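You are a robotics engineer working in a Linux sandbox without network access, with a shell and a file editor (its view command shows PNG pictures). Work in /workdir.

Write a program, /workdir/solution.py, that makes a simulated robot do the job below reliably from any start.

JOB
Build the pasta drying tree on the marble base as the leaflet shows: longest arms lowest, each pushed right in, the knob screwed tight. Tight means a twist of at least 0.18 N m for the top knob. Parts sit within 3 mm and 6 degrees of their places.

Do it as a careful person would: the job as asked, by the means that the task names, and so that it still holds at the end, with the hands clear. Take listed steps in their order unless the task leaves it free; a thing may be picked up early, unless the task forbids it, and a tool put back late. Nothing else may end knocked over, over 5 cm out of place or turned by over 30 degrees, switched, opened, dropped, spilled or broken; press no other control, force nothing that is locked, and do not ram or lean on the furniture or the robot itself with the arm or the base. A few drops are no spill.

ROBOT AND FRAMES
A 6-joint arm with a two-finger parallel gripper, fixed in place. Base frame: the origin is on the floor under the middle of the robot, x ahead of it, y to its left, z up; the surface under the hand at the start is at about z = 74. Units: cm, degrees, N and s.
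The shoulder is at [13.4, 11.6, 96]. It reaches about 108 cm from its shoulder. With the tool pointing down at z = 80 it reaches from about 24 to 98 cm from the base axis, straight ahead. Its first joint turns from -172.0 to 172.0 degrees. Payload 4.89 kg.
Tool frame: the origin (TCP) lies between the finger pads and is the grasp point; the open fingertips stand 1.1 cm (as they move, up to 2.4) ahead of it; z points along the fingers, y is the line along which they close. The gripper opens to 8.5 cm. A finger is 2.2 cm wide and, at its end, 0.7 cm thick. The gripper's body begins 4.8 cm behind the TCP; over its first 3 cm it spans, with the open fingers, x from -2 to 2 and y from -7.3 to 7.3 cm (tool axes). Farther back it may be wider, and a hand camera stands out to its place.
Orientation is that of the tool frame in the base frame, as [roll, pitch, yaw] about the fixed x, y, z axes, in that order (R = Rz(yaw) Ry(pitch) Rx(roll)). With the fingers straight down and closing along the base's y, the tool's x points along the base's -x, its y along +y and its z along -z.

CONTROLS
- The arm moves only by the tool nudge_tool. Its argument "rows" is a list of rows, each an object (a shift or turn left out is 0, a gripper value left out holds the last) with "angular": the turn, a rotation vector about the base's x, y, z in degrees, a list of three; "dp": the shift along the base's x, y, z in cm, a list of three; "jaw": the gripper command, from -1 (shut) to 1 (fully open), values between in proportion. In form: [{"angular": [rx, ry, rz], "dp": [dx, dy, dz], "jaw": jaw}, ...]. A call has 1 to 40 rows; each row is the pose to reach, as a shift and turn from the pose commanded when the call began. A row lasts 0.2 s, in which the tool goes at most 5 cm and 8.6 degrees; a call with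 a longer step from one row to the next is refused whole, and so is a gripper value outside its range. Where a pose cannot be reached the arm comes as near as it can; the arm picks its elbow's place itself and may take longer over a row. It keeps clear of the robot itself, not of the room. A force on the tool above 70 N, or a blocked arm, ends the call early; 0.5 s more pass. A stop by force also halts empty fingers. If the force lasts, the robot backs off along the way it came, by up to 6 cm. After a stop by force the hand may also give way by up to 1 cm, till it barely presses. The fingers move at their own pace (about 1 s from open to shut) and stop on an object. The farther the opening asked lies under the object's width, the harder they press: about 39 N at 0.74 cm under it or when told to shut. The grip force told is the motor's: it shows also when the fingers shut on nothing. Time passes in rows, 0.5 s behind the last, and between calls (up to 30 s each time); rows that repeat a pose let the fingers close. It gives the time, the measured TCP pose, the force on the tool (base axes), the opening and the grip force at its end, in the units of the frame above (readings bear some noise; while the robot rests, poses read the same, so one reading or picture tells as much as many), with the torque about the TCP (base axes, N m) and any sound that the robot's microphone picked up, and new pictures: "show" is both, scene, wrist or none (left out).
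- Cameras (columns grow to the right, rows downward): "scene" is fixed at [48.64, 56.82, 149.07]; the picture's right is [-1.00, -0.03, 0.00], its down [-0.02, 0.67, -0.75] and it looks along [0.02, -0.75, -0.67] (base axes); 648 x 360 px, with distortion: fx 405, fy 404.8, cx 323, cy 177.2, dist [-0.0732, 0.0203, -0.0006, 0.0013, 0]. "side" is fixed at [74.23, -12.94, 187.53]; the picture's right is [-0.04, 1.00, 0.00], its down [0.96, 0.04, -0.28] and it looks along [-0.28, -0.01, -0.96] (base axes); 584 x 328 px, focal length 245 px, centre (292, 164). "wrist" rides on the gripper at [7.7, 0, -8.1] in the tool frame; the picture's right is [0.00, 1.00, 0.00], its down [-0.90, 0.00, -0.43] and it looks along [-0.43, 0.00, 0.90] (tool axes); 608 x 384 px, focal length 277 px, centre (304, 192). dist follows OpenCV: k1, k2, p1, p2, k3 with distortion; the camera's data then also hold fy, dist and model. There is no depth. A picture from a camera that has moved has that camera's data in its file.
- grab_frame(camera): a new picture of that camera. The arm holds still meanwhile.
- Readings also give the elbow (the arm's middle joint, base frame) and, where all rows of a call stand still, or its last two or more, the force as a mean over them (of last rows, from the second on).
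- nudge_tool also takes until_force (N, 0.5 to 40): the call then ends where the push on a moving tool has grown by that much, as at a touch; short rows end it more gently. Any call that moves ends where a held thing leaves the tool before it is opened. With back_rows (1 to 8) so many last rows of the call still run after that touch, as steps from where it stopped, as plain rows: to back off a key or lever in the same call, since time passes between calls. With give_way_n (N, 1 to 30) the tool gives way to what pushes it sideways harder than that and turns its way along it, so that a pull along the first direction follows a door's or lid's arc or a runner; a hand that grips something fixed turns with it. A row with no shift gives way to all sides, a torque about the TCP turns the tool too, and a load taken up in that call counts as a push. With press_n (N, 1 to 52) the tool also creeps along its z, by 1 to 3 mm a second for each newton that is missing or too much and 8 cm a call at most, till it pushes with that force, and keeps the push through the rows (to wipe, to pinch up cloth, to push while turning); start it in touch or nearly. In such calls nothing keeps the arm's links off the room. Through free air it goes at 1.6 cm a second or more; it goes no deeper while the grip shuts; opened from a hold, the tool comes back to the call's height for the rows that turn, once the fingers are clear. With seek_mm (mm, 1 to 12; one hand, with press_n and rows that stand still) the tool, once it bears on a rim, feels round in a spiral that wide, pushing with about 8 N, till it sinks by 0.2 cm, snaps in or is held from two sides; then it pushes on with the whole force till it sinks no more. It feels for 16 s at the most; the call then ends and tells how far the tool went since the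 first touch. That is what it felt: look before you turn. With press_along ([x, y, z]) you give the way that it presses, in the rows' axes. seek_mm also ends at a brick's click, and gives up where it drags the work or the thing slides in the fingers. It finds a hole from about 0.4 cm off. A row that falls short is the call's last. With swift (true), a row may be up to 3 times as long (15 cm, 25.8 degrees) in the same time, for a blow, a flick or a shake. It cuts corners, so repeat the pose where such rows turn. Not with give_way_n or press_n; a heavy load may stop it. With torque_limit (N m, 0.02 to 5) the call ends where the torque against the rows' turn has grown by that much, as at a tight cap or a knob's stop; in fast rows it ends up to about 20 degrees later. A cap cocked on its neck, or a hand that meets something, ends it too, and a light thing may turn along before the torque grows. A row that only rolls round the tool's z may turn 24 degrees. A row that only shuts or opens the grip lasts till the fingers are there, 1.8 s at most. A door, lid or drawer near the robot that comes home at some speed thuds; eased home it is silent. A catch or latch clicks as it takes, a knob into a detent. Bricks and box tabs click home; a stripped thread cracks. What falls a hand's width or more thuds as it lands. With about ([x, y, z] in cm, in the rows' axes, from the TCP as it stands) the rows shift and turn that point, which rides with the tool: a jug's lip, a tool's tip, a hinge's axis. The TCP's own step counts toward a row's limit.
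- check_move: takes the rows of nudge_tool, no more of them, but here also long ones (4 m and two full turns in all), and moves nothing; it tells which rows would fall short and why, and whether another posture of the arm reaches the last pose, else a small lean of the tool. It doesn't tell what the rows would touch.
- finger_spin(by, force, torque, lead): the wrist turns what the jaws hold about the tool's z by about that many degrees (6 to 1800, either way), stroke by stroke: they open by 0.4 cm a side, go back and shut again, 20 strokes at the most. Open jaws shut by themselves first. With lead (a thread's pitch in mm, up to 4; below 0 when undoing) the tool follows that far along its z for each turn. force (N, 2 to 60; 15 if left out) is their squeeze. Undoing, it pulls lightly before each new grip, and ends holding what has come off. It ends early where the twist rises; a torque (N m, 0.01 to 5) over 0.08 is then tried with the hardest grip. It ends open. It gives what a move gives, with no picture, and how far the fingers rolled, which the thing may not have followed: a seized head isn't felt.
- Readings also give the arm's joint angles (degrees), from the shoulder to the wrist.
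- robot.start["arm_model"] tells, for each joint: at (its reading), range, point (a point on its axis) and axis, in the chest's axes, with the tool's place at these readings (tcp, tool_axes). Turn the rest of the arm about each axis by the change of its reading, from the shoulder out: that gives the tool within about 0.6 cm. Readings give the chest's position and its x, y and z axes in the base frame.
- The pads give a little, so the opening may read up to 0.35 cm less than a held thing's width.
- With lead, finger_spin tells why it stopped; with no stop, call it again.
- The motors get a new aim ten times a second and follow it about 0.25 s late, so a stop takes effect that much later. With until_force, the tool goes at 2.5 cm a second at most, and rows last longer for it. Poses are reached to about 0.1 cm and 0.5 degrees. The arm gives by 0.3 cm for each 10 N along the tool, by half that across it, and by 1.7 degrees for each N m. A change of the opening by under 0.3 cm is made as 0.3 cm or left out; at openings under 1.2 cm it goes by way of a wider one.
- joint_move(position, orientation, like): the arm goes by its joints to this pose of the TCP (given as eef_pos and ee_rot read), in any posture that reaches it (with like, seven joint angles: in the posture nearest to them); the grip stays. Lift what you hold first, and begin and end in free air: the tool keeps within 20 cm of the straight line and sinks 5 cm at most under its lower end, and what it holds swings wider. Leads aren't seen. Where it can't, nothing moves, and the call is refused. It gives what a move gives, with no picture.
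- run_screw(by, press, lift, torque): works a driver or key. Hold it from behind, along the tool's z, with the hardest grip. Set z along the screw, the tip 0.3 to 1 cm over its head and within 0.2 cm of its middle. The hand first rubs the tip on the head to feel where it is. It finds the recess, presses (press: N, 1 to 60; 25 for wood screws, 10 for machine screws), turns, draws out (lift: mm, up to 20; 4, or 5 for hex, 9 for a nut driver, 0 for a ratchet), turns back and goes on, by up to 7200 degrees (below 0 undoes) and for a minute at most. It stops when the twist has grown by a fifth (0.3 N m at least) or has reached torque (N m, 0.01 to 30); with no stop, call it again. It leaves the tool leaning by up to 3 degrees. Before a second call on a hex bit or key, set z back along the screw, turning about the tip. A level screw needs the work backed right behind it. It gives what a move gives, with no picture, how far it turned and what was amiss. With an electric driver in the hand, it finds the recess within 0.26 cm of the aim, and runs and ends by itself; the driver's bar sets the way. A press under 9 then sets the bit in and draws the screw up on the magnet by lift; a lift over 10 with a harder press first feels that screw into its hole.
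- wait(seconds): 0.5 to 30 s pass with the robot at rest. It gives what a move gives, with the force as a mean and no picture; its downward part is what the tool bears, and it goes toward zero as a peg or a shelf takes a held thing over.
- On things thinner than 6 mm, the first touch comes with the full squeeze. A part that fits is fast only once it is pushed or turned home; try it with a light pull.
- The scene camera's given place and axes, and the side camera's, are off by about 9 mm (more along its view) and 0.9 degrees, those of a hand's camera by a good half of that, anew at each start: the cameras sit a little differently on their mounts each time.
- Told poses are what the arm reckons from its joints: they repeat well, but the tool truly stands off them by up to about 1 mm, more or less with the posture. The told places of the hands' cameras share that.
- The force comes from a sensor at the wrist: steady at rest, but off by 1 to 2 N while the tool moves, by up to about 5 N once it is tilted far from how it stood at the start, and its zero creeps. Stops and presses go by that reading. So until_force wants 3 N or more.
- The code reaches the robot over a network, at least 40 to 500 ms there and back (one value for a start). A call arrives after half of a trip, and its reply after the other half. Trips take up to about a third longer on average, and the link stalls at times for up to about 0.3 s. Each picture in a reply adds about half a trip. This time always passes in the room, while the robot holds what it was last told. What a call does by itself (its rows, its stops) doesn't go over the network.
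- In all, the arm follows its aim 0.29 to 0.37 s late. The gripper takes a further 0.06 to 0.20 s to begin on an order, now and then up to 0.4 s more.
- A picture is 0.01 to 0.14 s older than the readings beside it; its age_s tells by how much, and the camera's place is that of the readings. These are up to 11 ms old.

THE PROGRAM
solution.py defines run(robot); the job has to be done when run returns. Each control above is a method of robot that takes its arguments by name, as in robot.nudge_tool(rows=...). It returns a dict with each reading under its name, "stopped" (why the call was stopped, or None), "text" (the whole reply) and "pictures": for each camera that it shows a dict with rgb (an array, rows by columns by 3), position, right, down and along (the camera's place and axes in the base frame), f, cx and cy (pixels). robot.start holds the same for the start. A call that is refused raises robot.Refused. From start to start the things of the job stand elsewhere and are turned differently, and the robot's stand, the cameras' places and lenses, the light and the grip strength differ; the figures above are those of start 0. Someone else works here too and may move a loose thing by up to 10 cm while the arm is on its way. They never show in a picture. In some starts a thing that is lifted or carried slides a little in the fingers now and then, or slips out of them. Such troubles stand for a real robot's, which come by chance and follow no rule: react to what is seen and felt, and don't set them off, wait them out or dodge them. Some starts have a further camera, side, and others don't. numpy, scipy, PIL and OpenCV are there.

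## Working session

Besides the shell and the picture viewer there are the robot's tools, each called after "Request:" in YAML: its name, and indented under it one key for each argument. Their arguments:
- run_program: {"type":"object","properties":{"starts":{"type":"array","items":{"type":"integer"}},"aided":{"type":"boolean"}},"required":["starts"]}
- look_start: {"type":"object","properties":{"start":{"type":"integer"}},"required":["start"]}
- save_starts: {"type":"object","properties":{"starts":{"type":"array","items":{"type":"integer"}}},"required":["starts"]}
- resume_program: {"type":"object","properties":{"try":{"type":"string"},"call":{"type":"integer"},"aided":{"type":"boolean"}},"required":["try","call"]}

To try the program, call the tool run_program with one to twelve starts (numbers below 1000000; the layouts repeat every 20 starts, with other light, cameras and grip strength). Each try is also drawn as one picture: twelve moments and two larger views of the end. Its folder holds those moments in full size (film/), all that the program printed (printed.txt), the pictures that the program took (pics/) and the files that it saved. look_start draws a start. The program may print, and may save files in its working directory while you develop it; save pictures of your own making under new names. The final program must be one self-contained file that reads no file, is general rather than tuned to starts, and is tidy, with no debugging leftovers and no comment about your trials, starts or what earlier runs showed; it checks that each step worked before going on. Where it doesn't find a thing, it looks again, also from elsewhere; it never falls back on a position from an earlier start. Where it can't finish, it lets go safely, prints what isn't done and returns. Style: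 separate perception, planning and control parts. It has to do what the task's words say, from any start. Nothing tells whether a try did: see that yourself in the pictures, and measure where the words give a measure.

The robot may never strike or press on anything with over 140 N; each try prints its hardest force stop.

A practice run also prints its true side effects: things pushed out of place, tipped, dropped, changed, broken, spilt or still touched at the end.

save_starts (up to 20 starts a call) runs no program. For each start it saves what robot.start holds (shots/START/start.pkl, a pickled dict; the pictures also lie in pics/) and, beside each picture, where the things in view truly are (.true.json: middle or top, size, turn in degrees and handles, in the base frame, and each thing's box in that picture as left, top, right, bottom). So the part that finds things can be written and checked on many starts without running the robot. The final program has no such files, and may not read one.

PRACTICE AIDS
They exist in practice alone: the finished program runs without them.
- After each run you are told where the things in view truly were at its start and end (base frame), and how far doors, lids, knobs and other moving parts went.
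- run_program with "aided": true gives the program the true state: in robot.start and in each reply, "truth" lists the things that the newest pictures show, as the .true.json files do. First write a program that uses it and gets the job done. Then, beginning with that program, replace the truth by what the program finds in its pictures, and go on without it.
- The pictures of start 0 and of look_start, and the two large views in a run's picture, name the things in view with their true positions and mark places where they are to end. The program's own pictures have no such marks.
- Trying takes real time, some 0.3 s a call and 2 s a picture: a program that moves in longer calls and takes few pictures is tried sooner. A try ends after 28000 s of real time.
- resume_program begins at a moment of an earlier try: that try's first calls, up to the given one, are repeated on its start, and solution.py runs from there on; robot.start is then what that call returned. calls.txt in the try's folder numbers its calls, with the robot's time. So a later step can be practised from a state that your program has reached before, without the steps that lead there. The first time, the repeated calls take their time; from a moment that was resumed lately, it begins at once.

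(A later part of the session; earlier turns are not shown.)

```bash
cd /workdir; cat src/a2c_find.py src/a3_plan.py
```

```text
# ---- Finding things in a survey ----

CELL = 0.25
Layer = namedtuple("Layer", "wood bright warm red grey")


class TopView:
    """Several pictures laid over one another on level planes, cell by cell."""

    def __init__(self, views, frame, half_sizes, screens=()):
        self.views, self.frame, self.screens = views, frame, screens
        self.x, self.y = np.meshgrid(*[np.arange(-half, half, CELL) for half in half_sizes])
        self.maps, self.layers = [], {}
        for view in views:
            hand, cast = view.hand_mask(12), view.hand_camera.cast
            warm, bright = warmth(view.smooth) - cast, brightness(view.smooth)
            grey = (warm > -0.1) & (warm < 0.3) & ~hand
            grey[:, :120] = grey[:, -120:] = False
            bright -= np.percentile(bright[grey], 30) if grey.any() else 0
            red = np.log((view.smooth[..., 0] + 8) / (view.smooth[..., 1] + 8)) - cast / 2
            ground = cv2.morphologyEx(np.where(hand, 0, bright), cv2.MORPH_OPEN, np.ones((45, 45)))
            gleam = np.maximum(ramp(warm, 0.0, 0.12), ramp(view.smooth[..., 0], 215, 240))
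            wood = np.maximum(ramp(warm, 0.18, 0.32), ramp(bright - ground, 0.15, 0.4) * gleam)
            maps = np.float32(np.dstack([wood, bright, warm, red]))
            maps[hand] = np.nan
            self.maps.append(maps)

    def cells(self, height):
        return place(self.frame, np.dstack([self.x, self.y, np.full_like(self.x, height)]))

    def layer(self, height):
        """How the cells look at this height above the table, to the pictures that show them."""
        if height not in self.layers:
            cells, total, count, least = self.cells(height), 0, 0, np.nan
            for view, maps in zip(self.views, self.maps):
                seen = cv2.remap(maps, np.float32(view.project(cells)), None, cv2.INTER_LINEAR,
                                 borderValue=(np.nan,) * 4)
                shown = np.isfinite(seen[..., 0])
                for screen in self.screens:
                    shown[shown] = ~screen.hides(cells[shown], view.camera[:3, 3])
                grey = (np.abs(seen[..., 1] + 0.07) < 0.53) & (np.abs(seen[..., 2] - 0.1) < 0.2)
                total = total + np.where(shown[..., None], np.dstack([seen, 2 * np.float32(grey) - 1]), 0)
                count, least = count + shown, np.fmin(least, np.where(shown, seen[..., 0], np.nan))
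            wood, *others = np.float32(np.moveaxis(total, -1, 0) / np.maximum(count, 1))
            self.layers[height] = Layer(np.float32(np.nan_to_num(least) + wood ** 2) / 2, *others)
        return self.layers[height]

    def point(self, index, height):
        return place(self.frame, [self.x.flat[index], self.y.flat[index], height])

    def pick(self, image, local):
        """The image's values at points in this view's own frame."""
        column, row = (np.clip(np.rint((local[..., i] - axis.flat[0]) / CELL).astype(int), 0, image.shape[1 - i] - 1)
                       for i, axis in enumerate((self.x, self.y)))
        return image[row, column]

    def within(self, solid, margin):
        """The cells that lie within the margin of a solid, at the height of its middle."""
        return solid.distance(self.cells(solid.frame[2, 3] - self.frame[2, 3])) < margin


def ring_mean(image, inner, outer):
    reach = np.arange(-int(outer / CELL), int(outer / CELL) + 1) * CELL
    radius = np.hypot(reach, reach[:, None])
    kernel = np.float32((radius >= inner) & (radius <= outer))
    return cv2.filter2D(np.float32(image), -1, kernel / kernel.sum())


def find_marble(top):
    """The pose of the white disc that is brighter than the table all round."""
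    layer = top.layer(MARBLE.length)
    white = cv2.GaussianBlur(np.minimum(layer.bright, 0.7), (0, 0), 1.5)
    steps = [np.minimum(np.roll(white, inner, (0, 1)) - np.roll(white, outer, (0, 1)), 0.3)
             for out in heading(np.arange(0, 360, 15))[:, :2] / CELL
             for inner, outer in [np.rint([out * (MARBLE.radius - 0.8), out * (MARBLE.radius + 1.5)]).astype(int)]]
    score = np.mean(steps, 0) - ring_mean(np.abs(layer.warm), 0, MARBLE.radius - 1)
    return upright(top.point(score.argmax(), MARBLE.length / 2)) if score.max() > 0.1 else None


def find_leaflet(top):
    """The leaflet's frame, from the bright edges of its sheet; the top view's x points away from the robot."""
    heights = (0.0, 4.0, 9.0, 14.0)
    layers = [cv2.GaussianBlur(top.layer(height).bright, (0, 0), 1.0) for height in heights]
    half = LEAFLET_WIDTH / 2
    edge = [(0, (0, y), (1, 0)) for y in np.linspace(2 - half, half - 2, 12)]
    edge += [(level, (height * LEAFLET_DEPTH / LEAFLET_HEIGHT, side * half), (0, -side))
             for level, height in enumerate(heights) for side in (1, -1) if level]

    def score(places, reach):
        ahead, left = heading(places[:, 2])[:, :2], heading(places[:, 2] + 90)[:, :2]
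        total = 0
        for level, (x, y), (dx, dy) in edge:
            inside, outside = (top.pick(layers[level], places[:, :2] + (x + d * dx) * ahead + (y + d * dy) * left)
                               for d in (reach, -reach))
            total += np.clip(inside - outside, -0.3, 0.3)
        return total / len(edge)

    places = box_corners(top.x[0, ::5], top.y[::5, 0], np.arange(-60, 61, 3))
    best = places[score(places, 1.3).argmax()]
    places = best + box_corners(*[np.arange(-2, 2.1, 0.25)] * 2, np.arange(-4, 4.1, 0.5))
    scores = score(places, 0.5)
    x, y, yaw = places[scores.argmax()]
    return top.frame @ upright((x, y, 0), yaw) if scores.max() > 0.12 else None


def find_table(top):
    """The table as a slab with its x pointing away from the robot: the rectangle that holds the most grey."""
    votes = np.pad(top.layer(0.0).grey[1:-1, 1:-1], 1, constant_values=-1)
    reach, found = np.arange(-90, 90, 0.5), []
    for yaw in np.arange(-45.0, 45.0):
        turned = top.pick(votes, reach[:, None, None] * heading(yaw) + reach[:, None] * heading(yaw + 90))
        score = cv2.blur(turned, (int(2 * TABLE_WIDTH), int(2 * TABLE_DEPTH)))
        found.append((score.max(), yaw, *reach[list(np.unravel_index(score.argmax(), score.shape))]))
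    _, yaw, x, y = max(found)
    return Solid(top.frame @ upright(0, yaw) @ pose((x, y, -2)), (TABLE_DEPTH / 2, TABLE_WIDTH / 2, 2.0))


def peaks(score, least, count):
    """The flat indices of the highest local maxima."""
    found = np.flatnonzero((score > least) & (score == cv2.dilate(score, np.ones((9, 9)))))
    return found[np.argsort(-score.flat[found])][:count]


def standing_candidates(top, kind, allowed):
    """Places where an upright sleeve, hub or knob may be, as (score, part)."""
    height = 2.6 if kind is KNOB else kind.length
    wood, red, foot = top.layer(height).wood, top.layer(height).red, top.layer(1.0).wood
    score = np.minimum(ring_mean(wood, 0.8, kind.radius - 0.25), ring_mean(foot, 0, kind.radius - 0.3) + 0.2)
    score -= ring_mean(wood, kind.radius + 0.3, kind.radius + 1.0)
    score -= ramp(ring_mean(red, 0.8, kind.radius - 0.4), *((0.24, 0.14) if kind.dark else (0.22, 0.32)))
    return [(score.flat[index], Part(kind, upright(top.point(index, kind.length / 2))))
            for index in peaks(np.float32(score * allowed), 0.25, 6)]


def lying_candidates(top, kind, height, allowed):
    """Places where a level arm, sleeve or knob may have its axis at this height, as (score, part)."""
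    layer = top.layer(height)
    body, ground = (layer.wood * ramp(layer.warm, 0.8, 0.65), layer.bright) if kind in ARMS else (layer.wood,) * 2
    rows, columns = np.indices(body.shape, np.float32)
    steps = np.arange(-kind.length / 2 - 1.4, kind.length / 2 + 1.5, 0.1)
    best, yaws = np.zeros((2, *body.shape), np.float32)
    for yaw in np.arange(0, 180, 2.0 if kind in ARMS else 10.0):
        along, across = heading(yaw)[:2] / CELL, heading(yaw + 90)[:2] * (kind.radius + 0.4) / CELL
        flanks = [cv2.remap(ground, np.float32(columns + side * across[0]), np.float32(rows + side * across[1]),
                            cv2.INTER_LINEAR) for side in (-1, 1)]
        ridge = np.float32(body * ramp(ground - np.maximum(*flanks), 0.0, 0.25) - 0.45)
        kernel, cells = np.zeros((81, 81), np.float32), np.rint(40 + steps[:, None] * along).astype(int)
        np.add.at(kernel, (cells[:, 1], cells[:, 0]), np.where(np.abs(steps) < kind.length / 2, 0.1, -0.1))
        score = cv2.filter2D(ridge, -1, kernel) / (0.55 * kind.length + 1.26)
        yaws[score > best] = yaw + azimuth(top.frame[:3, 0])
        best = np.maximum(best, score)
    return [(best.flat[index], Part(kind, lying(top.point(index, height), yaws.flat[index] + end)))
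            for index in peaks(best * allowed, 0.3, 20) for end in ((0, 180) if kind is KNOB else [0])]


def find_racks(top, parts, allowed):
    """Low boxes over the wide patches of wood that are no parts."""
    wood = (top.layer(0.5).wood > 0.5) & allowed
    for part in parts:
        if part.kind.family != "arm":
            wood &= ~top.within(part.solid(), 0.7)
    wood = cv2.morphologyEx(np.uint8(wood), cv2.MORPH_CLOSE, np.ones((3, 3)))
    wood = cv2.morphologyEx(wood, cv2.MORPH_OPEN, cv2.getStructuringElement(cv2.MORPH_ELLIPSE, (17, 17)))
    racks = []
    for outline in cv2.findContours(wood, cv2.RETR_EXTERNAL, cv2.CHAIN_APPROX_NONE)[0]:
        (x, y), (length, width), yaw = cv2.minAreaRect(outline)
        frame = top.frame @ upright((top.x.flat[0] + x * CELL, top.y.flat[0] + y * CELL, 0), yaw)
        racks.append(Solid(frame, (length * CELL / 2 + 0.3, width * CELL / 2 + 0.3, RACK_HEIGHT)))
    return racks


def overlap(one, other):
    line = place(one.pose, np.linspace(-0.5, 0.5, 20)[:, None] * one.kind.length * UP)
    return np.mean(other.solid().distance(line) < 0.3) > 0.2


def confirmed(top, candidates, kinds, known, askew):
    """The known parts and the best candidates that the pictures bear out, as many of each kind as are listed."""
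    ranked, parts = [], list(known)
    for score, part in candidates:
        if not any(overlap(part, other) for other in known):
            found = fit_resting(part, top.views, top.screens, (6, 4, 3, 2) if askew else (4, 3, 2), askew)
            merit = (found.outer if part.kind in ARMS else max(found.outer, found.overall)) + score / 2
            if found.outer > 0.5 and merit > (0.85 if askew else 1.0):
                ranked.append((merit, Part(part.kind, found.pose)))
    for _, part in sorted(ranked, key=lambda each: -each[0]):
        if (part.kind in missing(kinds, parts)
                and not any(overlap(part, other) or overlap(other, part) for other in parts)):
            parts.append(part)
    return parts


def missing(kinds, parts):
    """The kinds of which there are fewer parts than are listed."""
    return [kind for kind in dict.fromkeys(kinds) if sum(part.kind is kind for part in parts) < kinds.count(kind)]


def find_parts(top, kinds, allowed):
    """The loose parts of these kinds: first those that stand or lie in a rack, then those that have fallen."""
    candidates = []
    for kind in missing(kinds, []):
        candidates += (lying_candidates(top, kind, RACK_HEIGHT, allowed) if kind in ARMS
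                       else standing_candidates(top, kind, allowed))
    parts, candidates = confirmed(top, candidates, kinds, [], False), []
    for kind in missing(kinds, parts):
        heights = (0.5, 1.3, RACK_HEIGHT, 2.9) if kind in ARMS else [kind.radius] * (kind.family != "hub")
        candidates += [each for height in heights for each in lying_candidates(top, kind, height, allowed)]
    return confirmed(top, candidates, kinds, parts, True)

# ======================================================================================
# Planning: kinematics, clearances, routes and grasps.
# ======================================================================================

SHOULDER = np.array([6.0, 0.0, 96.0])
UPPER_ARM, FOREARM, SIDE_STEP, WRIST_STEP, HAND_LENGTH = 42.5, 39.2, 13.4, 10.0, 24.21
# Narrower than the joints' own ranges where the arm would stretch out, or meet itself or the robot's mast.
JOINT_LOW = np.array([-104.5, -20.0, 6.0, -62.0, 18.0, -173.0])
JOINT_HIGH = np.array([35.0, 108.0, 152.0, 265.0, 142.0, 173.0])


def forward(joints):
    """For rows of six joint angles: the tool poses, and the corners of the arm from shoulder to wrist."""
    _, lift, bend, pitch, swing, roll = np.radians(joints).T[..., None]
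    out = heading(joints[:, 0])
    side = np.cross(UP, out)
    elbow = SHOULDER + UPPER_ARM * (np.sin(lift) * out + np.cos(lift) * UP)
    forearm_end = elbow + FOREARM * (np.sin(lift + bend) * out + np.cos(lift + bend) * UP)
    slope = lift + bend - pitch
    ahead = np.cos(slope) * out - np.sin(slope) * UP
    wrist = forearm_end + SIDE_STEP * side + WRIST_STEP * ahead
    z = np.cross(side, ahead) * np.sin(swing) + side * np.cos(swing)
    x = -ahead * np.cos(roll) - np.cross(z, ahead) * np.sin(roll)
    poses = np.tile(np.eye(4), (len(joints), 1, 1))
    poses[:, :3] = np.stack([x, np.cross(z, x), z, wrist + HAND_LENGTH * z], -1)
    corners = [SHOULDER + SIDE_STEP * side, elbow + SIDE_STEP * side, elbow, forearm_end,
               forearm_end + SIDE_STEP * side, wrist]
    return poses, np.stack(corners, 1)


def joints_for(poses):
    """Joint angles, elbow up, for each tool pose; stretched out where it is too far, NaN where it is too near."""
    poses = np.asarray(poses)
    x, z = poses[:, :3, 0], poses[:, :3, 2]
    wrist = poses[:, :3, 3] - HAND_LENGTH * z - SHOULDER
    with np.errstate(invalid="ignore"):
        base = np.arctan2(wrist[:, 1], wrist[:, 0]) - np.arcsin(SIDE_STEP / np.hypot(*wrist[:, :2].T))
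        out = heading(np.degrees(base))
        swing = np.arccos(dot(z, np.cross(UP, out)))
        slope = np.arctan2(-dot(z, out), -z[:, 2])
        ahead = np.cos(slope)[:, None] * out - np.sin(slope)[:, None] * UP
        end = wrist - WRIST_STEP * ahead
    reach, height = dot(end, out), end[:, 2]
    cosine = (reach ** 2 + height ** 2 - UPPER_ARM ** 2 - FOREARM ** 2) / (2 * UPPER_ARM * FOREARM)
    bend = np.arccos(np.clip(cosine, -1, 1))
    lift = np.arctan2(reach, height) - np.arctan2(FOREARM * np.sin(bend), UPPER_ARM + FOREARM * np.cos(bend))
    roll = np.arctan2(-dot(x, np.cross(z, ahead)), -dot(x, ahead))
    return np.degrees(np.stack([base, lift, bend, lift + bend - slope, swing, roll], -1))


def joint_room(joints):
    """Degrees to the nearest joint limit; below 0 outside of them or out of reach."""
    return np.nan_to_num(np.minimum(joints - JOINT_LOW, JOINT_HIGH - joints).min(-1), nan=-99.0)


FREE = 3.0  # a gap that is as good as any wider one
STAND = Solid(upright(SHOULDER - 30 * UP), (21.0, 24.0))
# The arm as balls: (link, share of the way along it, radius).
ARM_BALLS = np.array([(0, s, 6.0) for s in (0.4, 0.55, 0.7, 0.85)] + [(1, s, 7.0) for s in (-0.1, 0.4, 0.9)]
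                     + [(2, s, 5.6 - 1.2 * s) for s in np.linspace(0.15, 0.9, 10)]
                     + [(3, s, 4.7) for s in (-0.18, 0.1, 0.4, 0.7, 1)] + [(4, s, 4.7) for s in (-0.25, 0.35, 0.7, 1)])


def hand_balls(opening):
    """The gripper and its camera as balls (x, y, z, radius) in the tool frame."""
    gap, tip = opening / 2, fingertip(opening)
    pad = [(0, 0), (0.75, 0), (1.25, 0.7), (1.25, 1.7), (1.25, 2.7), (1.25, 3.7), (0, 1.5)]
    knuckle = 4.4 + opening / 8
    finger = [(x, gap + y, tip - back, 0.05) for x in (-1.1, -0.37, 0.37, 1.1) for y, back in pad]
    finger += [(0, gap + 0.9, tip - 4.4, 1.6), (0, (gap + 0.9 + knuckle) / 2, (tip - 10.9) / 2, 2.1),
               (0, knuckle, -6.5, 2.3), (0, 2.2, -7.0, 2.7)]
    body = [(0, 0, -6.8, 2.5), (0, 0, -10, 4.3), (8.2, 0, -9.2, 2.0), (5.5, 0, -10, 1.8), (-4, 0, -9.7, 2.8)]
    body += [(0, 0, z, 4.6) for z in (-13.5, -17, -20.5, -26.6)]
    return np.vstack([finger, np.array(finger) * (1, -1, 1, 1), body])


def segment_distance(points, start, end):
    along = (end - start)[:, None]
    share = np.clip(dot(points - start[:, None], along) / dot(along, along), 0, 1)
    return np.linalg.norm(points - start[:, None] - share[..., None] * along, axis=-1)


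def gaps(joints, balls, solids):
    """The gaps that the arm, with these balls on its tool, leaves to each solid and to itself, for each posture."""
    poses, corners = forward(joints)
    hand = balls[:, :3] @ poses[:, :3, :3].transpose(0, 2, 1) + poses[:, None, :3, 3]
    link, share = ARM_BALLS[:, 0].astype(int), ARM_BALLS[:, 1:2]
    points = np.concatenate([corners[:, link] * (1 - share) + corners[:, link + 1] * share, hand], 1)
    radii = np.r_[ARM_BALLS[:, 2], balls[:, 3]]
    middles = points.mean(0)
    reach = np.linalg.norm(points - middles, axis=-1).max(0) + radii + FREE
    found = [(solid.distance(points[:, near]) - radii[near]).min(1, initial=FREE)
             for solid in solids for near in [solid.distance(middles) < reach]]
    found.append((STAND.distance(points[:, 17:]) - radii[17:]).min(1))
    for link, radius in ((0, 7.0), (2, 5.0)):
        found.append((segment_distance(hand, corners[:, link], corners[:, link + 1]) - radius - balls[:, 3]).min(1))
    return np.array(found)


def clearance(joints, balls, solids):
    return gaps(joints, balls, solids).min(0)


def sweep(start, end, step):
    """Postures from one to another, about step degrees apart."""
    return np.linspace(start, end, int(np.abs(end - start).max() / step) + 2)


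def effort(start, end):
    return np.abs((end - start) * (2.0, 2.0, 1.5, 1.0, 1.0, 1.0)).max(-1)


def exits(start, balls, solids, sidestep=True):
    """Clear ways from a posture into the free air above it, each as the postures at its corners."""
    tool = forward(start[None])[0][0]
    least = min(clearance(start[None], balls, solids)[0] - 0.15, 1.0)

    def clear(via):
        room = clearance(sweep(start, via, 1.5), balls, solids) if joint_room(via) > -1.5 else [-1]
        return min(room) > least and room[-1] > 1.5

    inward = unit((SHOULDER - tool[:3, 3]) * (1, 1, 0))
    moves = [rise * UP + pull * inward - back * tool[:3, 2] for rise, (pull, back)
             in product((0, 5, 11, 18, 27, 38), ((0, 0), (0, 6), (8, 0), (18, 0), (30, 0), (-8, 0)))]
    found = [[start, via] for via in joints_for([shifted(tool, move) for move in moves]) if clear(via)]
    if sidestep and not any(forward(way[-1][None])[0][0, 2, 3] > TABLE + 34 for way in found):
        steps = np.random.default_rng(0).normal(size=(150, 6)) * (4, 6, 8, 10, 10, 10)
        for via in islice(filter(clear, start + steps), 5):
            found += [[start] + way for way in exits(via, balls, solids, False)]
    return found


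def route(start, goal, balls, solids):
    """The quickest clear way between two tool poses, as the postures at its corners."""
    first, last = joints_for([start, goal])
    if joint_room(last) < -1.5:
        raise Trouble("the pose is out of reach")
    direct = clearance(sweep(first, last, 1.5), balls, solids)
    if direct.min() > min(direct[0] - 0.15, direct[-1] - 0.15, 2.0) and effort(first, last) < 25 or direct.min() > 2:
        return [first, last]
    ways = [(out + back[::-1], len(out))
            for out, back in product(exits(first, balls, solids), exits(last, balls, solids))]
    for way, i in sorted(ways, key=lambda each: effort(np.array(each[0][1:]), each[0][:-1]).sum()):
        if all(clearance(sweep(way[i - 1], way[i], step), balls, solids).min() > 1.5 for step in (15.0, 1.5)):
            return way
    raise Trouble("no clear way was found")


def viewpoints(target, distance, yaws, tilts, row=150):
    """Tool poses whose camera sees the target at this distance, in this row of its middle column."""
    sight = place(CAMERA_MOUNT, distance * unit([0, (row - 192) / 277, 1]))
    axes = [leaning(yaw, tilt) for yaw, tilt in product(yaws, tilts)]
    return np.array([pose(target - each @ sight, each) for each in axes])


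def cheapest(poses, costs, balls, solids, gap=2.0):
    """The pose of least cost among those that are in reach and clear, or None."""
    joints = joints_for(poses)
    able = np.flatnonzero(joint_room(joints) > 3)
    able = able[clearance(joints[able], balls, solids) > gap] if len(able) else able
    return poses[able[np.argmin(np.asarray(costs)[able])]] if len(able) else None
```

```bash
cd /workdir; cat src/a3b_grasp.py src/a4_control.py
```

```text
# ---- Where things are, and where they belong ----

class Site:
    """The table and what is on it. Parts that are built in keep their poses in the rod's frame."""

    def __init__(self, table, leaflet, rod):
        self.table, self.leaflet, self.rod = table, leaflet, rod
        self.loose, self.racks, self.built = [], [], []

    @property
    def marble(self):
        return Part(MARBLE, self.rod @ pose(-ROD_SHOULDER * UP))

    def in_room(self, part):
        return Part(part.kind, self.rod @ part.pose)

    def tree(self, without=None):
        """The marble, the rod and the built parts, but for one, as solids."""
        top = STUD.length
        rod = Solid(self.rod @ pose((top - ROD_SHOULDER) / 2 * UP), (0.71 * ROD_WIDTH, (top + ROD_SHOULDER) / 2))
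        return [self.marble.solid(), rod] + [self.in_room(part).solid() for part in self.built if part is not without]

    def solids(self, without=None):
        """All that the arm has to keep clear of, but for one part and the rack that it lies in."""
        deep, wide, _ = self.table.half
        top = self.table.frame @ pose(self.table.half[2] * UP)
        room = [Solid(top @ pose(-10 * UP), (300, 300, 10)), Solid(top @ pose((deep + 104, 0, 0)), (100, 300, 28))]
        room += [Solid(top @ pose((0, side * (wide + 106), 0)), (300, 100, 16)) for side in (1, -1)]
        racks = [rack for rack in self.racks if not without or rack.distance(without.centre) > 1.0]
        loose = [part.solid() for part in self.loose if part is not without]
        return room + leaflet_solids(self.leaflet, 0.7) + racks + loose + self.tree(without)

    def screens(self):
        """What may hide a loose part."""
        return leaflet_solids(self.leaflet, 0.3) + [Solid(each.frame, np.add(each.half, 0.3)) for each in self.tree()]

    def to_do(self):
        """The kinds of the parts that are not built in yet, in the leaflet's order."""
        kinds = list(LEAFLET_STEPS)
        for part in self.built:
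            kinds.remove(part.kind)
        return kinds

    def built_in(self, family):
        return [part for part in self.built if part.kind.family == family]

    def hub_for(self, kind):
        """The hub that takes the arms of this kind."""
        return self.built_in("hub")[ARMS.index(kind)]

    def seats(self, kind):
        """The poses in the rod's frame at which the next part of this kind may go."""
        if kind not in ARMS:
            stacked = sum(part.kind.length for part in self.built if part.kind not in ARMS)
            return [pose((MARBLE.length / 2 + stacked + kind.length / 2 - ROD_SHOULDER) * UP)]
        hub = self.hub_for(kind)
        reach = hub.kind.radius - SOCKET_DEPTH + kind.length / 2
        seats = [hub.pose @ lying(reach * heading(yaw), yaw + 180) for yaw in hub.kind.sockets]
        return [seat for seat in seats if all(np.linalg.norm(part.centre - seat[:3, 3]) > 3 for part in self.built)]


# ---- Grasps ----

HOVER, LIFT, STAND_OFF = 7.0, 6.0, 1.5
REGRIP_GAP = 3.6  # the opening with which the fingers pass an arm that is built in


def jaw_gap(kind):
    """The opening with which the fingers pass a part."""
    return 2.3 if kind in ARMS else 2 * kind.radius + 2.0


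def has_fallen(part):
    """Whether a part rests otherwise than it was laid out."""
    return abs(part.centre[2] - TABLE - RACK_HEIGHT) > 0.15 if part.kind in ARMS else not part.stands


def grip_at(kind, tilt, shallow=False):
    """The tool's pose in the frame of a part that it holds with the fingers tilted this far from straight down.

    A shallow grip keeps the fingers off what the part lies on."""
    tip, (cos, sin, _) = fingertip(2 * kind.radius), heading(tilt)
    lowest = {LONG_SLEEVE: -1.0, KNOB: -0.8 - 0.6 * abs(sin)}.get(kind, 0.35 - kind.length / 2)
    if kind in ARMS:
        lowest = -0.33 if shallow else -0.65 - 0.4 * abs(sin)
    tool = pose(((1 - tip) * sin, 0, lowest + tip * cos + 1.1 * abs(sin)), leaning(0, tilt))
    return inverse(lying(0, 0)) @ tool if kind in ARMS else backed(tool, 0.4 * shallow)


def tilts(kind, staging):
    """The tilts with which a part may be held, with their costs."""
    if staging:
        return {tilt: abs(tilt - 30) / 30 for tilt in range(-44, 61, 4)}
    if kind in ARMS:
        return {45: 0.0, 33: 0.4, 55: 0.8, 22: 1.2, 11: 2.4, 0: 3.6}
    return {0: 0.0} if kind is KNOB else {60: 0.0, 53: 0.4, 45: 1.2, 30: 2.4, 15: 3.0, 0: 3.0}


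def spins(step):
    return [upright(0, yaw) for yaw in range(0, 360, step)]


def like_poses(kind, frame, step):
    """The poses, step degrees apart, that are as good as this one for a part of this kind."""
    ends = [frame] if kind is KNOB else [frame, frame @ pose(0, turn(180, 0, 0))]
    return [end @ each for end in ends for each in spins(step)]


def carrying(held):
    """The hand and the part in it as balls in the tool frame."""
    kind = held.kind
    levels = np.linspace(-0.5, 0.5, int(kind.length / kind.radius) + 1) * max(kind.length - kind.radius, 0)
    centres = place(held.pose, levels[:, None] * UP)
    return np.r_[hand_balls(2 * kind.radius), np.c_[centres, np.full(len(centres), 1.1 * kind.radius)]]


# ---- Paths of the tool ----

def pick_path(tool):
    """The tool's poses from where it looks at a part to where it has lifted it."""
    return [backed(tool, HOVER), backed(tool, HOVER / 2), backed(tool, 1.5), tool, shifted(tool, 2 * UP),
            shifted(tool, LIFT * UP)]


def rod_lookouts(rod, tool):
    """Two poses beside the rod from which the camera sees its top past the part; tool is the pose at the seat."""
    yaw = azimuth(tool[:3, 0] + tool[:3, 2])
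    rise = max(rod[2, 3] - 1.0 - tool[2, 3], 1.5)
    return [shifted(tool, rise * UP - 6.0 * heading(yaw) + side * heading(yaw + 90)) for side in (4.0, -4.0)]


def climb(beside, above):
    """The corner of the way from a pose beside the rod to one above it."""
    return shifted(above, 0.6 * (beside - above)[:3, 3] * (1, 1, 0))


def entry(kind, rod, seat, gap):
    """The part's pose when it lacks this gap to the mouth of its socket, or to the top of the stud."""
    if kind in ARMS:
        return backed(seat, SOCKET_DEPTH + gap)
    return shifted(seat, (rod[2, 3] + STUD.length + gap + kind.length / 2 - seat[2, 3]) * UP)


def put_path(kind, rod, seat, grip):
    """The tool's poses from where it measures to where it has left the part."""
    first, last = entry(kind, rod, seat, STAND_OFF) @ grip, seat @ grip
    lookouts = [] if kind in ARMS else rod_lookouts(rod, last)
    corner = [climb(lookouts[-1], first)] if lookouts else []
    halfway = shifted(last, (first - last)[:3, 3] / 2)
    return lookouts + corner + [first, halfway, last, backed(last, 3), backed(last, HOVER)]


def socket_lookouts(site, seat, held):
    """Two tool poses near a socket: one at which the held arm's tip stands out, and one that shows the socket."""
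    half, axis, aside = held.kind.length / 2, seat[:3, 2], np.cross(UP, seat[:3, 2])
    moves = box_corners((1.5, 3, 5, 7, 9), (0, 2.5, -2.5, 4, -4, 6, -6), (0, 2, 5), (0, 12, 24))
    frames = np.array([pose(seat[:3, 3] - (SOCKET_DEPTH + gap) * axis + side * aside + rise * UP,
                            turn(*-tilt * aside) @ seat[:3, :3]) for gap, side, rise, tilt in moves])
    tools, detours = frames @ inverse(held.pose), np.linalg.norm(moves * (1, 1, 1, 0.25), axis=1)
    cameras = tools @ CAMERA_MOUNT
    tips, tails, eyes = frames[:, :3] @ (0, 0, half, 1), frames[:, :3] @ (0, 0, -half, 1), cameras[:, :3, 3]

    sight = tips + np.linspace(0, 45, 90)[:, None, None] * unit(tips - eyes)
    wood = site.tree()[1:] + site.racks + [part.solid() for part in site.loose] + leaflet_solids(site.leaflet, 0)
    to_wood, to_marble, to_table = (np.min([solid.distance(sight).min(0) for solid in solids], 0)
                                    for solids in (wood, site.tree()[:1], [site.table]))
    tip_costs = 30 * ramp(to_wood, 1.6, 0.3) + 10 * ramp(to_marble, 2.0, 0.3) + 15 * (to_table > 0)

    mouth = place(seat, (half - SOCKET_DEPTH) * UP)
    x, y, z = np.einsum("nij,pni->jpn", cameras[:, :3, :3], np.array([[mouth], [mouth + 3.5 * axis]]) - eyes)
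    off_centre = np.maximum(np.abs(x) / 1.0, np.abs(y) / 0.62) / np.maximum(z, 0.1)
    sight = mouth + np.linspace(0, 1, 30)[:, None] * (eyes - mouth)[:, None]
    socket_costs = (30 * ramp(off_centre.max(0), 0.8, 1.1) + 20 * ramp(unit(mouth - eyes) @ axis, 0.45, 0.15)
                    + 20 * ramp(segment_distance(sight, tails, tips).min(1), 1.1, 0.5))
    balls, solids = carrying(held), site.solids()
    found = [cheapest(tools, costs + detours, balls, solids, 1.0) for costs in (tip_costs, socket_costs)]
    return [tools[0] if each is None else each for each in found]


def path_costs(paths, balls, solids):
    """What speaks against each path of tool poses, infinite where it can't be taken; and its first posture."""
    paths = np.array(paths)
    joints = joints_for(paths.reshape(-1, 4, 4)).reshape(*paths.shape[:2], 6)
    room = joint_room(joints).min(1)
    able = (room > 0) & (np.abs(np.diff(joints, axis=1)).max((1, 2)) < 60) & (paths[:, 0, 2, 2] < -0.3)
    costs = np.full(len(paths), np.inf)
    if able.any():
        least = gaps(joints[able].reshape(-1, 6), balls, solids).reshape(-1, able.sum(), paths.shape[1]).min(2)
        cramped = 3 * (ramp(least, 2.0, 0.0) ** 2).sum(0) + 3 * ramp(room[able], 14, 0) ** 2
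        costs[able] = np.where(least.min(0) > 0.1, cramped, np.inf)
    return costs, joints[:, 0]


# ---- Choosing how to bring a part to its place ----

@dataclass
class Plan:
    part: Part
    pick: np.ndarray  # the one of the part's like poses that the grip refers to
    grip: np.ndarray
    put: np.ndarray
    cost: float


def ways_in(site, kind, grip):
    """The poses at which a part that is held this way may be built in, with their costs and first postures."""
    rolls = np.arange(-60, 61, 15)
    turns = [upright(0, roll) for roll in rolls] if kind in ARMS else spins(90 if kind.sockets else 10)
    seats = [site.rod @ seat @ each for seat in site.seats(kind) for each in turns]
    paths = [put_path(kind, site.rod, seat, grip) for seat in seats]
    costs, joints = path_costs(paths, hand_balls(jaw_gap(kind)), site.solids())
    if kind in ARMS:
        costs += np.resize(np.abs(rolls) / 25, len(seats))
    return seats, costs, joints


def ways_to(site, part, frames, grip):
    """Those frames in which a resting part can be taken or left with this grip, with costs and first postures."""
    frames = [frame for frame in frames if abs((frame @ grip)[2, 1]) < 0.1 and (frame @ grip)[2, 2] < -0.3]
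    paths = np.reshape([pick_path(frame @ grip) for frame in frames], (-1, 6, 4, 4))
    return frames, *path_costs(paths, hand_balls(jaw_gap(part.kind)), site.solids(part))


def plan_part(site, parts, tool, spot=None):
    """The best way to bring one of these like parts to its seat, or to this spot on the table; None if there's none."""
    kind, staging, now, best = parts[0].kind, spot is not None, joints_for([tool])[0], None
    step = 3 if staging else 90 if kind.sockets else 10
    for (tilt, cost), yaw in product(tilts(kind, staging).items(), range(0, 90, 10) if step == 90 else [0]):
        known = {}
        for part in parts:
            shallow = has_fallen(part) or staging and kind in ARMS
            grip = upright(0, yaw) @ grip_at(kind, tilt, shallow)
            picks, costs, joints = ways_to(site, part, like_poses(kind, part.pose, step), grip)
            if not np.isfinite(costs).any():
                continue
            if shallow not in known:
                known[shallow] = (ways_to(site, part, like_poses(kind, spot, step), grip) if staging
                                  else ways_in(site, kind, grip))
            puts, put_costs, put_joints = known[shallow]
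            total = ((cost + costs + effort(now, joints) / 250)[:, None] + put_costs
                     + effort(joints[:, None], put_joints) / 250)
            total -= 2 * (len(parts) > 1) * ramp(np.hypot(*(part.centre - site.rod[:3, 3])[:2]), 32, 18)
            if np.isfinite(total).any() and np.nanmin(total) < (best.cost if best else np.inf):
                pick, put = np.unravel_index(np.nanargmin(total), total.shape)
                best = Plan(part, picks[pick], grip, puts[put], total[pick, put])
    return best


def plan_regrip(site, part):
    """The grip with which an arm that is built in can be pushed on; None if it is out of reach."""
    kind, seat = part.kind, site.rod @ part.pose
    choices = list(product(tilts(kind, False).items(), range(-60, 61, 15)))
    grips = [upright(0, roll) @ grip_at(kind, tilt) for (tilt, _), roll in choices]
    paths = [put_path(kind, site.rod, seat, grip) for grip in grips]
    costs = path_costs(paths, hand_balls(REGRIP_GAP), site.solids(part))[0]
    costs += [cost + abs(roll) / 25 for (_, cost), roll in choices]
    return grips[costs.argmin()] if np.isfinite(costs).any() else None


AWKWARD = 10.0  # the cost from which a part is better put down somewhere else first


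def next_choice(site, kind):
    """The loose parts of a kind to choose from: any arm, else the farthest, as the growing tree gets in the way."""
    parts = [part for part in site.loose if part.kind is kind]
    return parts if kind in ARMS else sorted(parts, key=lambda part: np.linalg.norm(part.centre - SHOULDER))[-1:]


def rehearse(site, tool):
    """Goes through the steps that are left. Yields each part that is hard to reach, and the site as it is by then."""
    later = Site(site.table, site.leaflet, site.rod)
    later.loose, later.racks, later.built = list(site.loose), site.racks, list(site.built)
    for kind in site.to_do():
        parts = next_choice(later, kind)
        plan = parts and plan_part(later, parts, tool)
        if parts and (not plan or plan.cost > AWKWARD):
            yield plan.part if plan else parts[0], later
        if parts:
            later.loose.remove(plan.part if plan else parts[0])
        later.built.append(Part(kind, inverse(later.rod) @ plan.put if plan else later.seats(kind)[0]))


def free_spots(site, part):
    """A few poses at which the part may rest on the table, the handiest first."""
    kind, (deep, wide, half) = part.kind, site.table.half
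    spots = box_corners(np.arange(6 - deep, deep - 6, 3), np.arange(6 - wide, wide - 6, 3), [half])
    spots = place(site.table.frame, spots)
    room = np.min([solid.distance(spots + UP) for solid in site.solids(part)[1:] + site.racks], 0)
    room -= kind.length / 2 if kind in ARMS else kind.radius
    costs = (np.abs(np.hypot(*(spots - SHOULDER)[:, :2].T) - 62) / 10 + np.linalg.norm(spots - part.centre, axis=1) / 60
             + 4 * ramp(room, 9, 3) + 99 * (room < 3) + 4 * ramp(np.hypot(*(spots - site.rod[:3, 3])[:, :2].T), 30, 15))
    for _ in range(6):
        spot = spots[costs.argmin()]
        costs[np.linalg.norm(spots - spot, axis=1) < 7] = np.inf
        yield (lying(spot + kind.radius * UP, azimuth(spot - SHOULDER) + 40) if kind in ARMS
               else upright(spot + kind.length / 2 * UP))


def plan_staging(site, part, later, tool):
    """A way to put a part on a free spot of the table where it is easy to reach later; None if there's none."""
    for spot in free_spots(site, part):
        onward = plan_part(later, [Part(part.kind, spot)], tool)
        plan = onward and onward.cost < AWKWARD and plan_part(site, [part], tool, spot)
        if plan:
            return plan
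    return None


def places_to_leave(site, held, origin):
    """Poses at which the held part can be left: where it came from, then free spots of the table."""
    yield origin
    part = Part(held.kind, origin)
    for spot in free_spots(site, part):
        frames, costs, _ = ways_to(site, part, like_poses(part.kind, spot, 3), inverse(held.pose))
        if np.isfinite(costs).any():
            yield frames[costs.argmin()]


# ======================================================================================
# Control: moves, the gripper and pictures.
# ======================================================================================

class Arm:
    """Drives the robot, and keeps track of where its tool is and what it holds."""

    def __init__(self, robot):
        self.robot = robot
        self.reply = robot.start
        self.pose = self.measured()  # as commanded
        self.jaw = WIDEST
        self.held = None  # the part in the hand, with its pose in the tool frame
        self.hand_camera = HandCamera()

    def measured(self):
        return pose(self.reply["eef_pos"], Rotation.from_euler("xyz", self.reply["ee_rot"], degrees=True).as_matrix())

    @property
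    def opening(self):
        return self.reply["grip_width"]

    @property
    def stopped(self):
        return self.reply["stopped"] or ""

    @property
    def load(self):
        """The pose of the held part."""
        return self.pose @ self.held.pose

    def tool_for(self, frame):
        """The tool's pose that brings the held part to this pose."""
        return frame @ inverse(self.held.pose)

    def balls(self):
        return carrying(self.held) if self.held else np.r_[hand_balls(self.opening), hand_balls(self.jaw)]

    def call(self, control, **arguments):
        try:
            self.reply = control(**arguments)
        except self.robot.Refused as refusal:
            raise Trouble(f"the robot refused a call: {refusal}") from refusal

    def send(self, poses, **options):
        """Runs one row for each pose. Returns whether the move ended early, which only its options may allow."""
        while poses:
            rows = []
            for each in poses[:40]:
                swing = turn_vector(each[:3, :3] @ self.pose[:3, :3].T)
                if np.linalg.norm(swing) > 165:
                    break
                rows.append({"dp": (each - self.pose)[:3, 3].tolist(), "angular": swing.tolist(),
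                             "jaw": float(np.clip(2 * self.jaw / WIDEST - 1, -1, 1))})
            self.call(self.robot.nudge_tool, rows=rows, **options)
            self.pose, poses = poses[len(rows) - 1], poses[len(rows):]
            miss = offset(self.pose, self.measured())
            early = self.stopped or np.linalg.norm(miss[:3]) > 1.0 or np.linalg.norm(miss[3:]) > 3.0
            if early:
                self.pose = self.measured()
            self.check_grip()
            if early and not options:
                raise Trouble(self.stopped or "the arm fell short of its aim")
            if early:
                return True
        return False

    def move(self, *goals, step=3.0, **options):
        """Goes straight from goal to goal, by at most step for each row."""
        if joint_room(joints_for(goals)).min() < -5:
            raise Trouble("the pose is out of reach")
        poses, last = [], self.pose
        for goal in goals:
            change = offset(last, goal)
            count = int(max(np.linalg.norm(change[:3]) / step, np.linalg.norm(change[3:]) / 6.0)) + 1
            poses += [nudged(last, change * (i + 1) / count) for i in range(count)]
            last = goal
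        return self.send(poses, **options)

    def feel(self, goal, step, force):
        """Goes straight toward the goal until the force has grown by this much. Returns whether it has."""
        way = unit((goal - self.pose)[:3, 3] + 1e-9)
        touched = self.move(goal, step=step, until_force=force)
        if "on the row's line" in self.stopped:
            self.pose = shifted(goal, way * ((self.pose - goal)[:3, 3] @ way))
        return touched

    def go(self, goal, solids):
        """Takes the tool to a pose by a way that is clear of the solids, with a short halt at each corner."""
        corners, poses = route(self.pose, goal, self.balls(), solids), [self.pose]
        for start, end in zip(corners, corners[1:]):
            if np.abs(end - start).max() < 0.01:
                continue
            way = forward(sweep(start, end, 0.4))[0]
            for here, onward in zip(way, way[1:]):
                change = offset(poses[-1], onward)
                if np.linalg.norm(change[:3]) > 4.8 or np.linalg.norm(change[3:]) > 8.3:
                    poses.append(here)
            poses += [way[-1]] * 2
        self.send(poses[1:])

    def seek(self, force):
        """Feels round for a hole straight below, and pushes what is held into it."""
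        self.send([self.pose] * 2, press_n=force, press_along=[0, 0, -1], seek_mm=2)
        self.pose = self.measured()

    def spin(self, degrees, torque):
        """Screws what lies between the fingers. Returns how far they rolled, and whether the torque was reached."""
        self.held = None
        self.call(self.robot.finger_spin, by=degrees, force=20, torque=torque, lead=THREAD_PITCH * np.sign(degrees))
        self.pose, self.jaw = self.measured(), self.opening
        return abs(self.reply["fingers rolled"]), "torque asked" in self.stopped

    def set_jaw(self, opening):
        self.jaw = opening
        self.send([self.pose])

    def grip(self, part):
        """Shuts the fingers on a part, whose pose is given in the room. They bring it to the middle between them."""
        self.set_jaw(0.0)
        tool = nudged(self.pose, offset(self.pose, self.measured()) * (1, 0, 1, 0, 1, 0))
        self.held = Part(part.kind, inverse(tool) @ part.pose)
        self.check_grip()

    def check_grip(self):
        kind = self.held and self.held.kind
        if kind and ("left the tool" in self.stopped or not 1.3 * kind.radius < self.opening < 2 * kind.radius + 0.3):
            self.held = None
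            raise Slipped(f"the {kind.name} is not in the hand")

    def release(self, kind):
        """Opens the fingers and draws them back from a part of this kind."""
        self.held = None
        self.set_jaw(jaw_gap(kind))
        self.move(backed(self.pose, 2), backed(self.pose, HOVER), step=1.5)

    def look(self):
        """A picture from the hand camera, once the arm has settled. It also keeps the commanded pose from drifting."""
        self.call(self.robot.nudge_tool, rows=[{}], show="wrist")
        view = View(self.reply["pictures"]["wrist"], self.hand_camera, self.opening)
        self.pose = nudged(self.pose, offset(self.pose, view.tool) / 8)
        self.check_grip()
        return view
```

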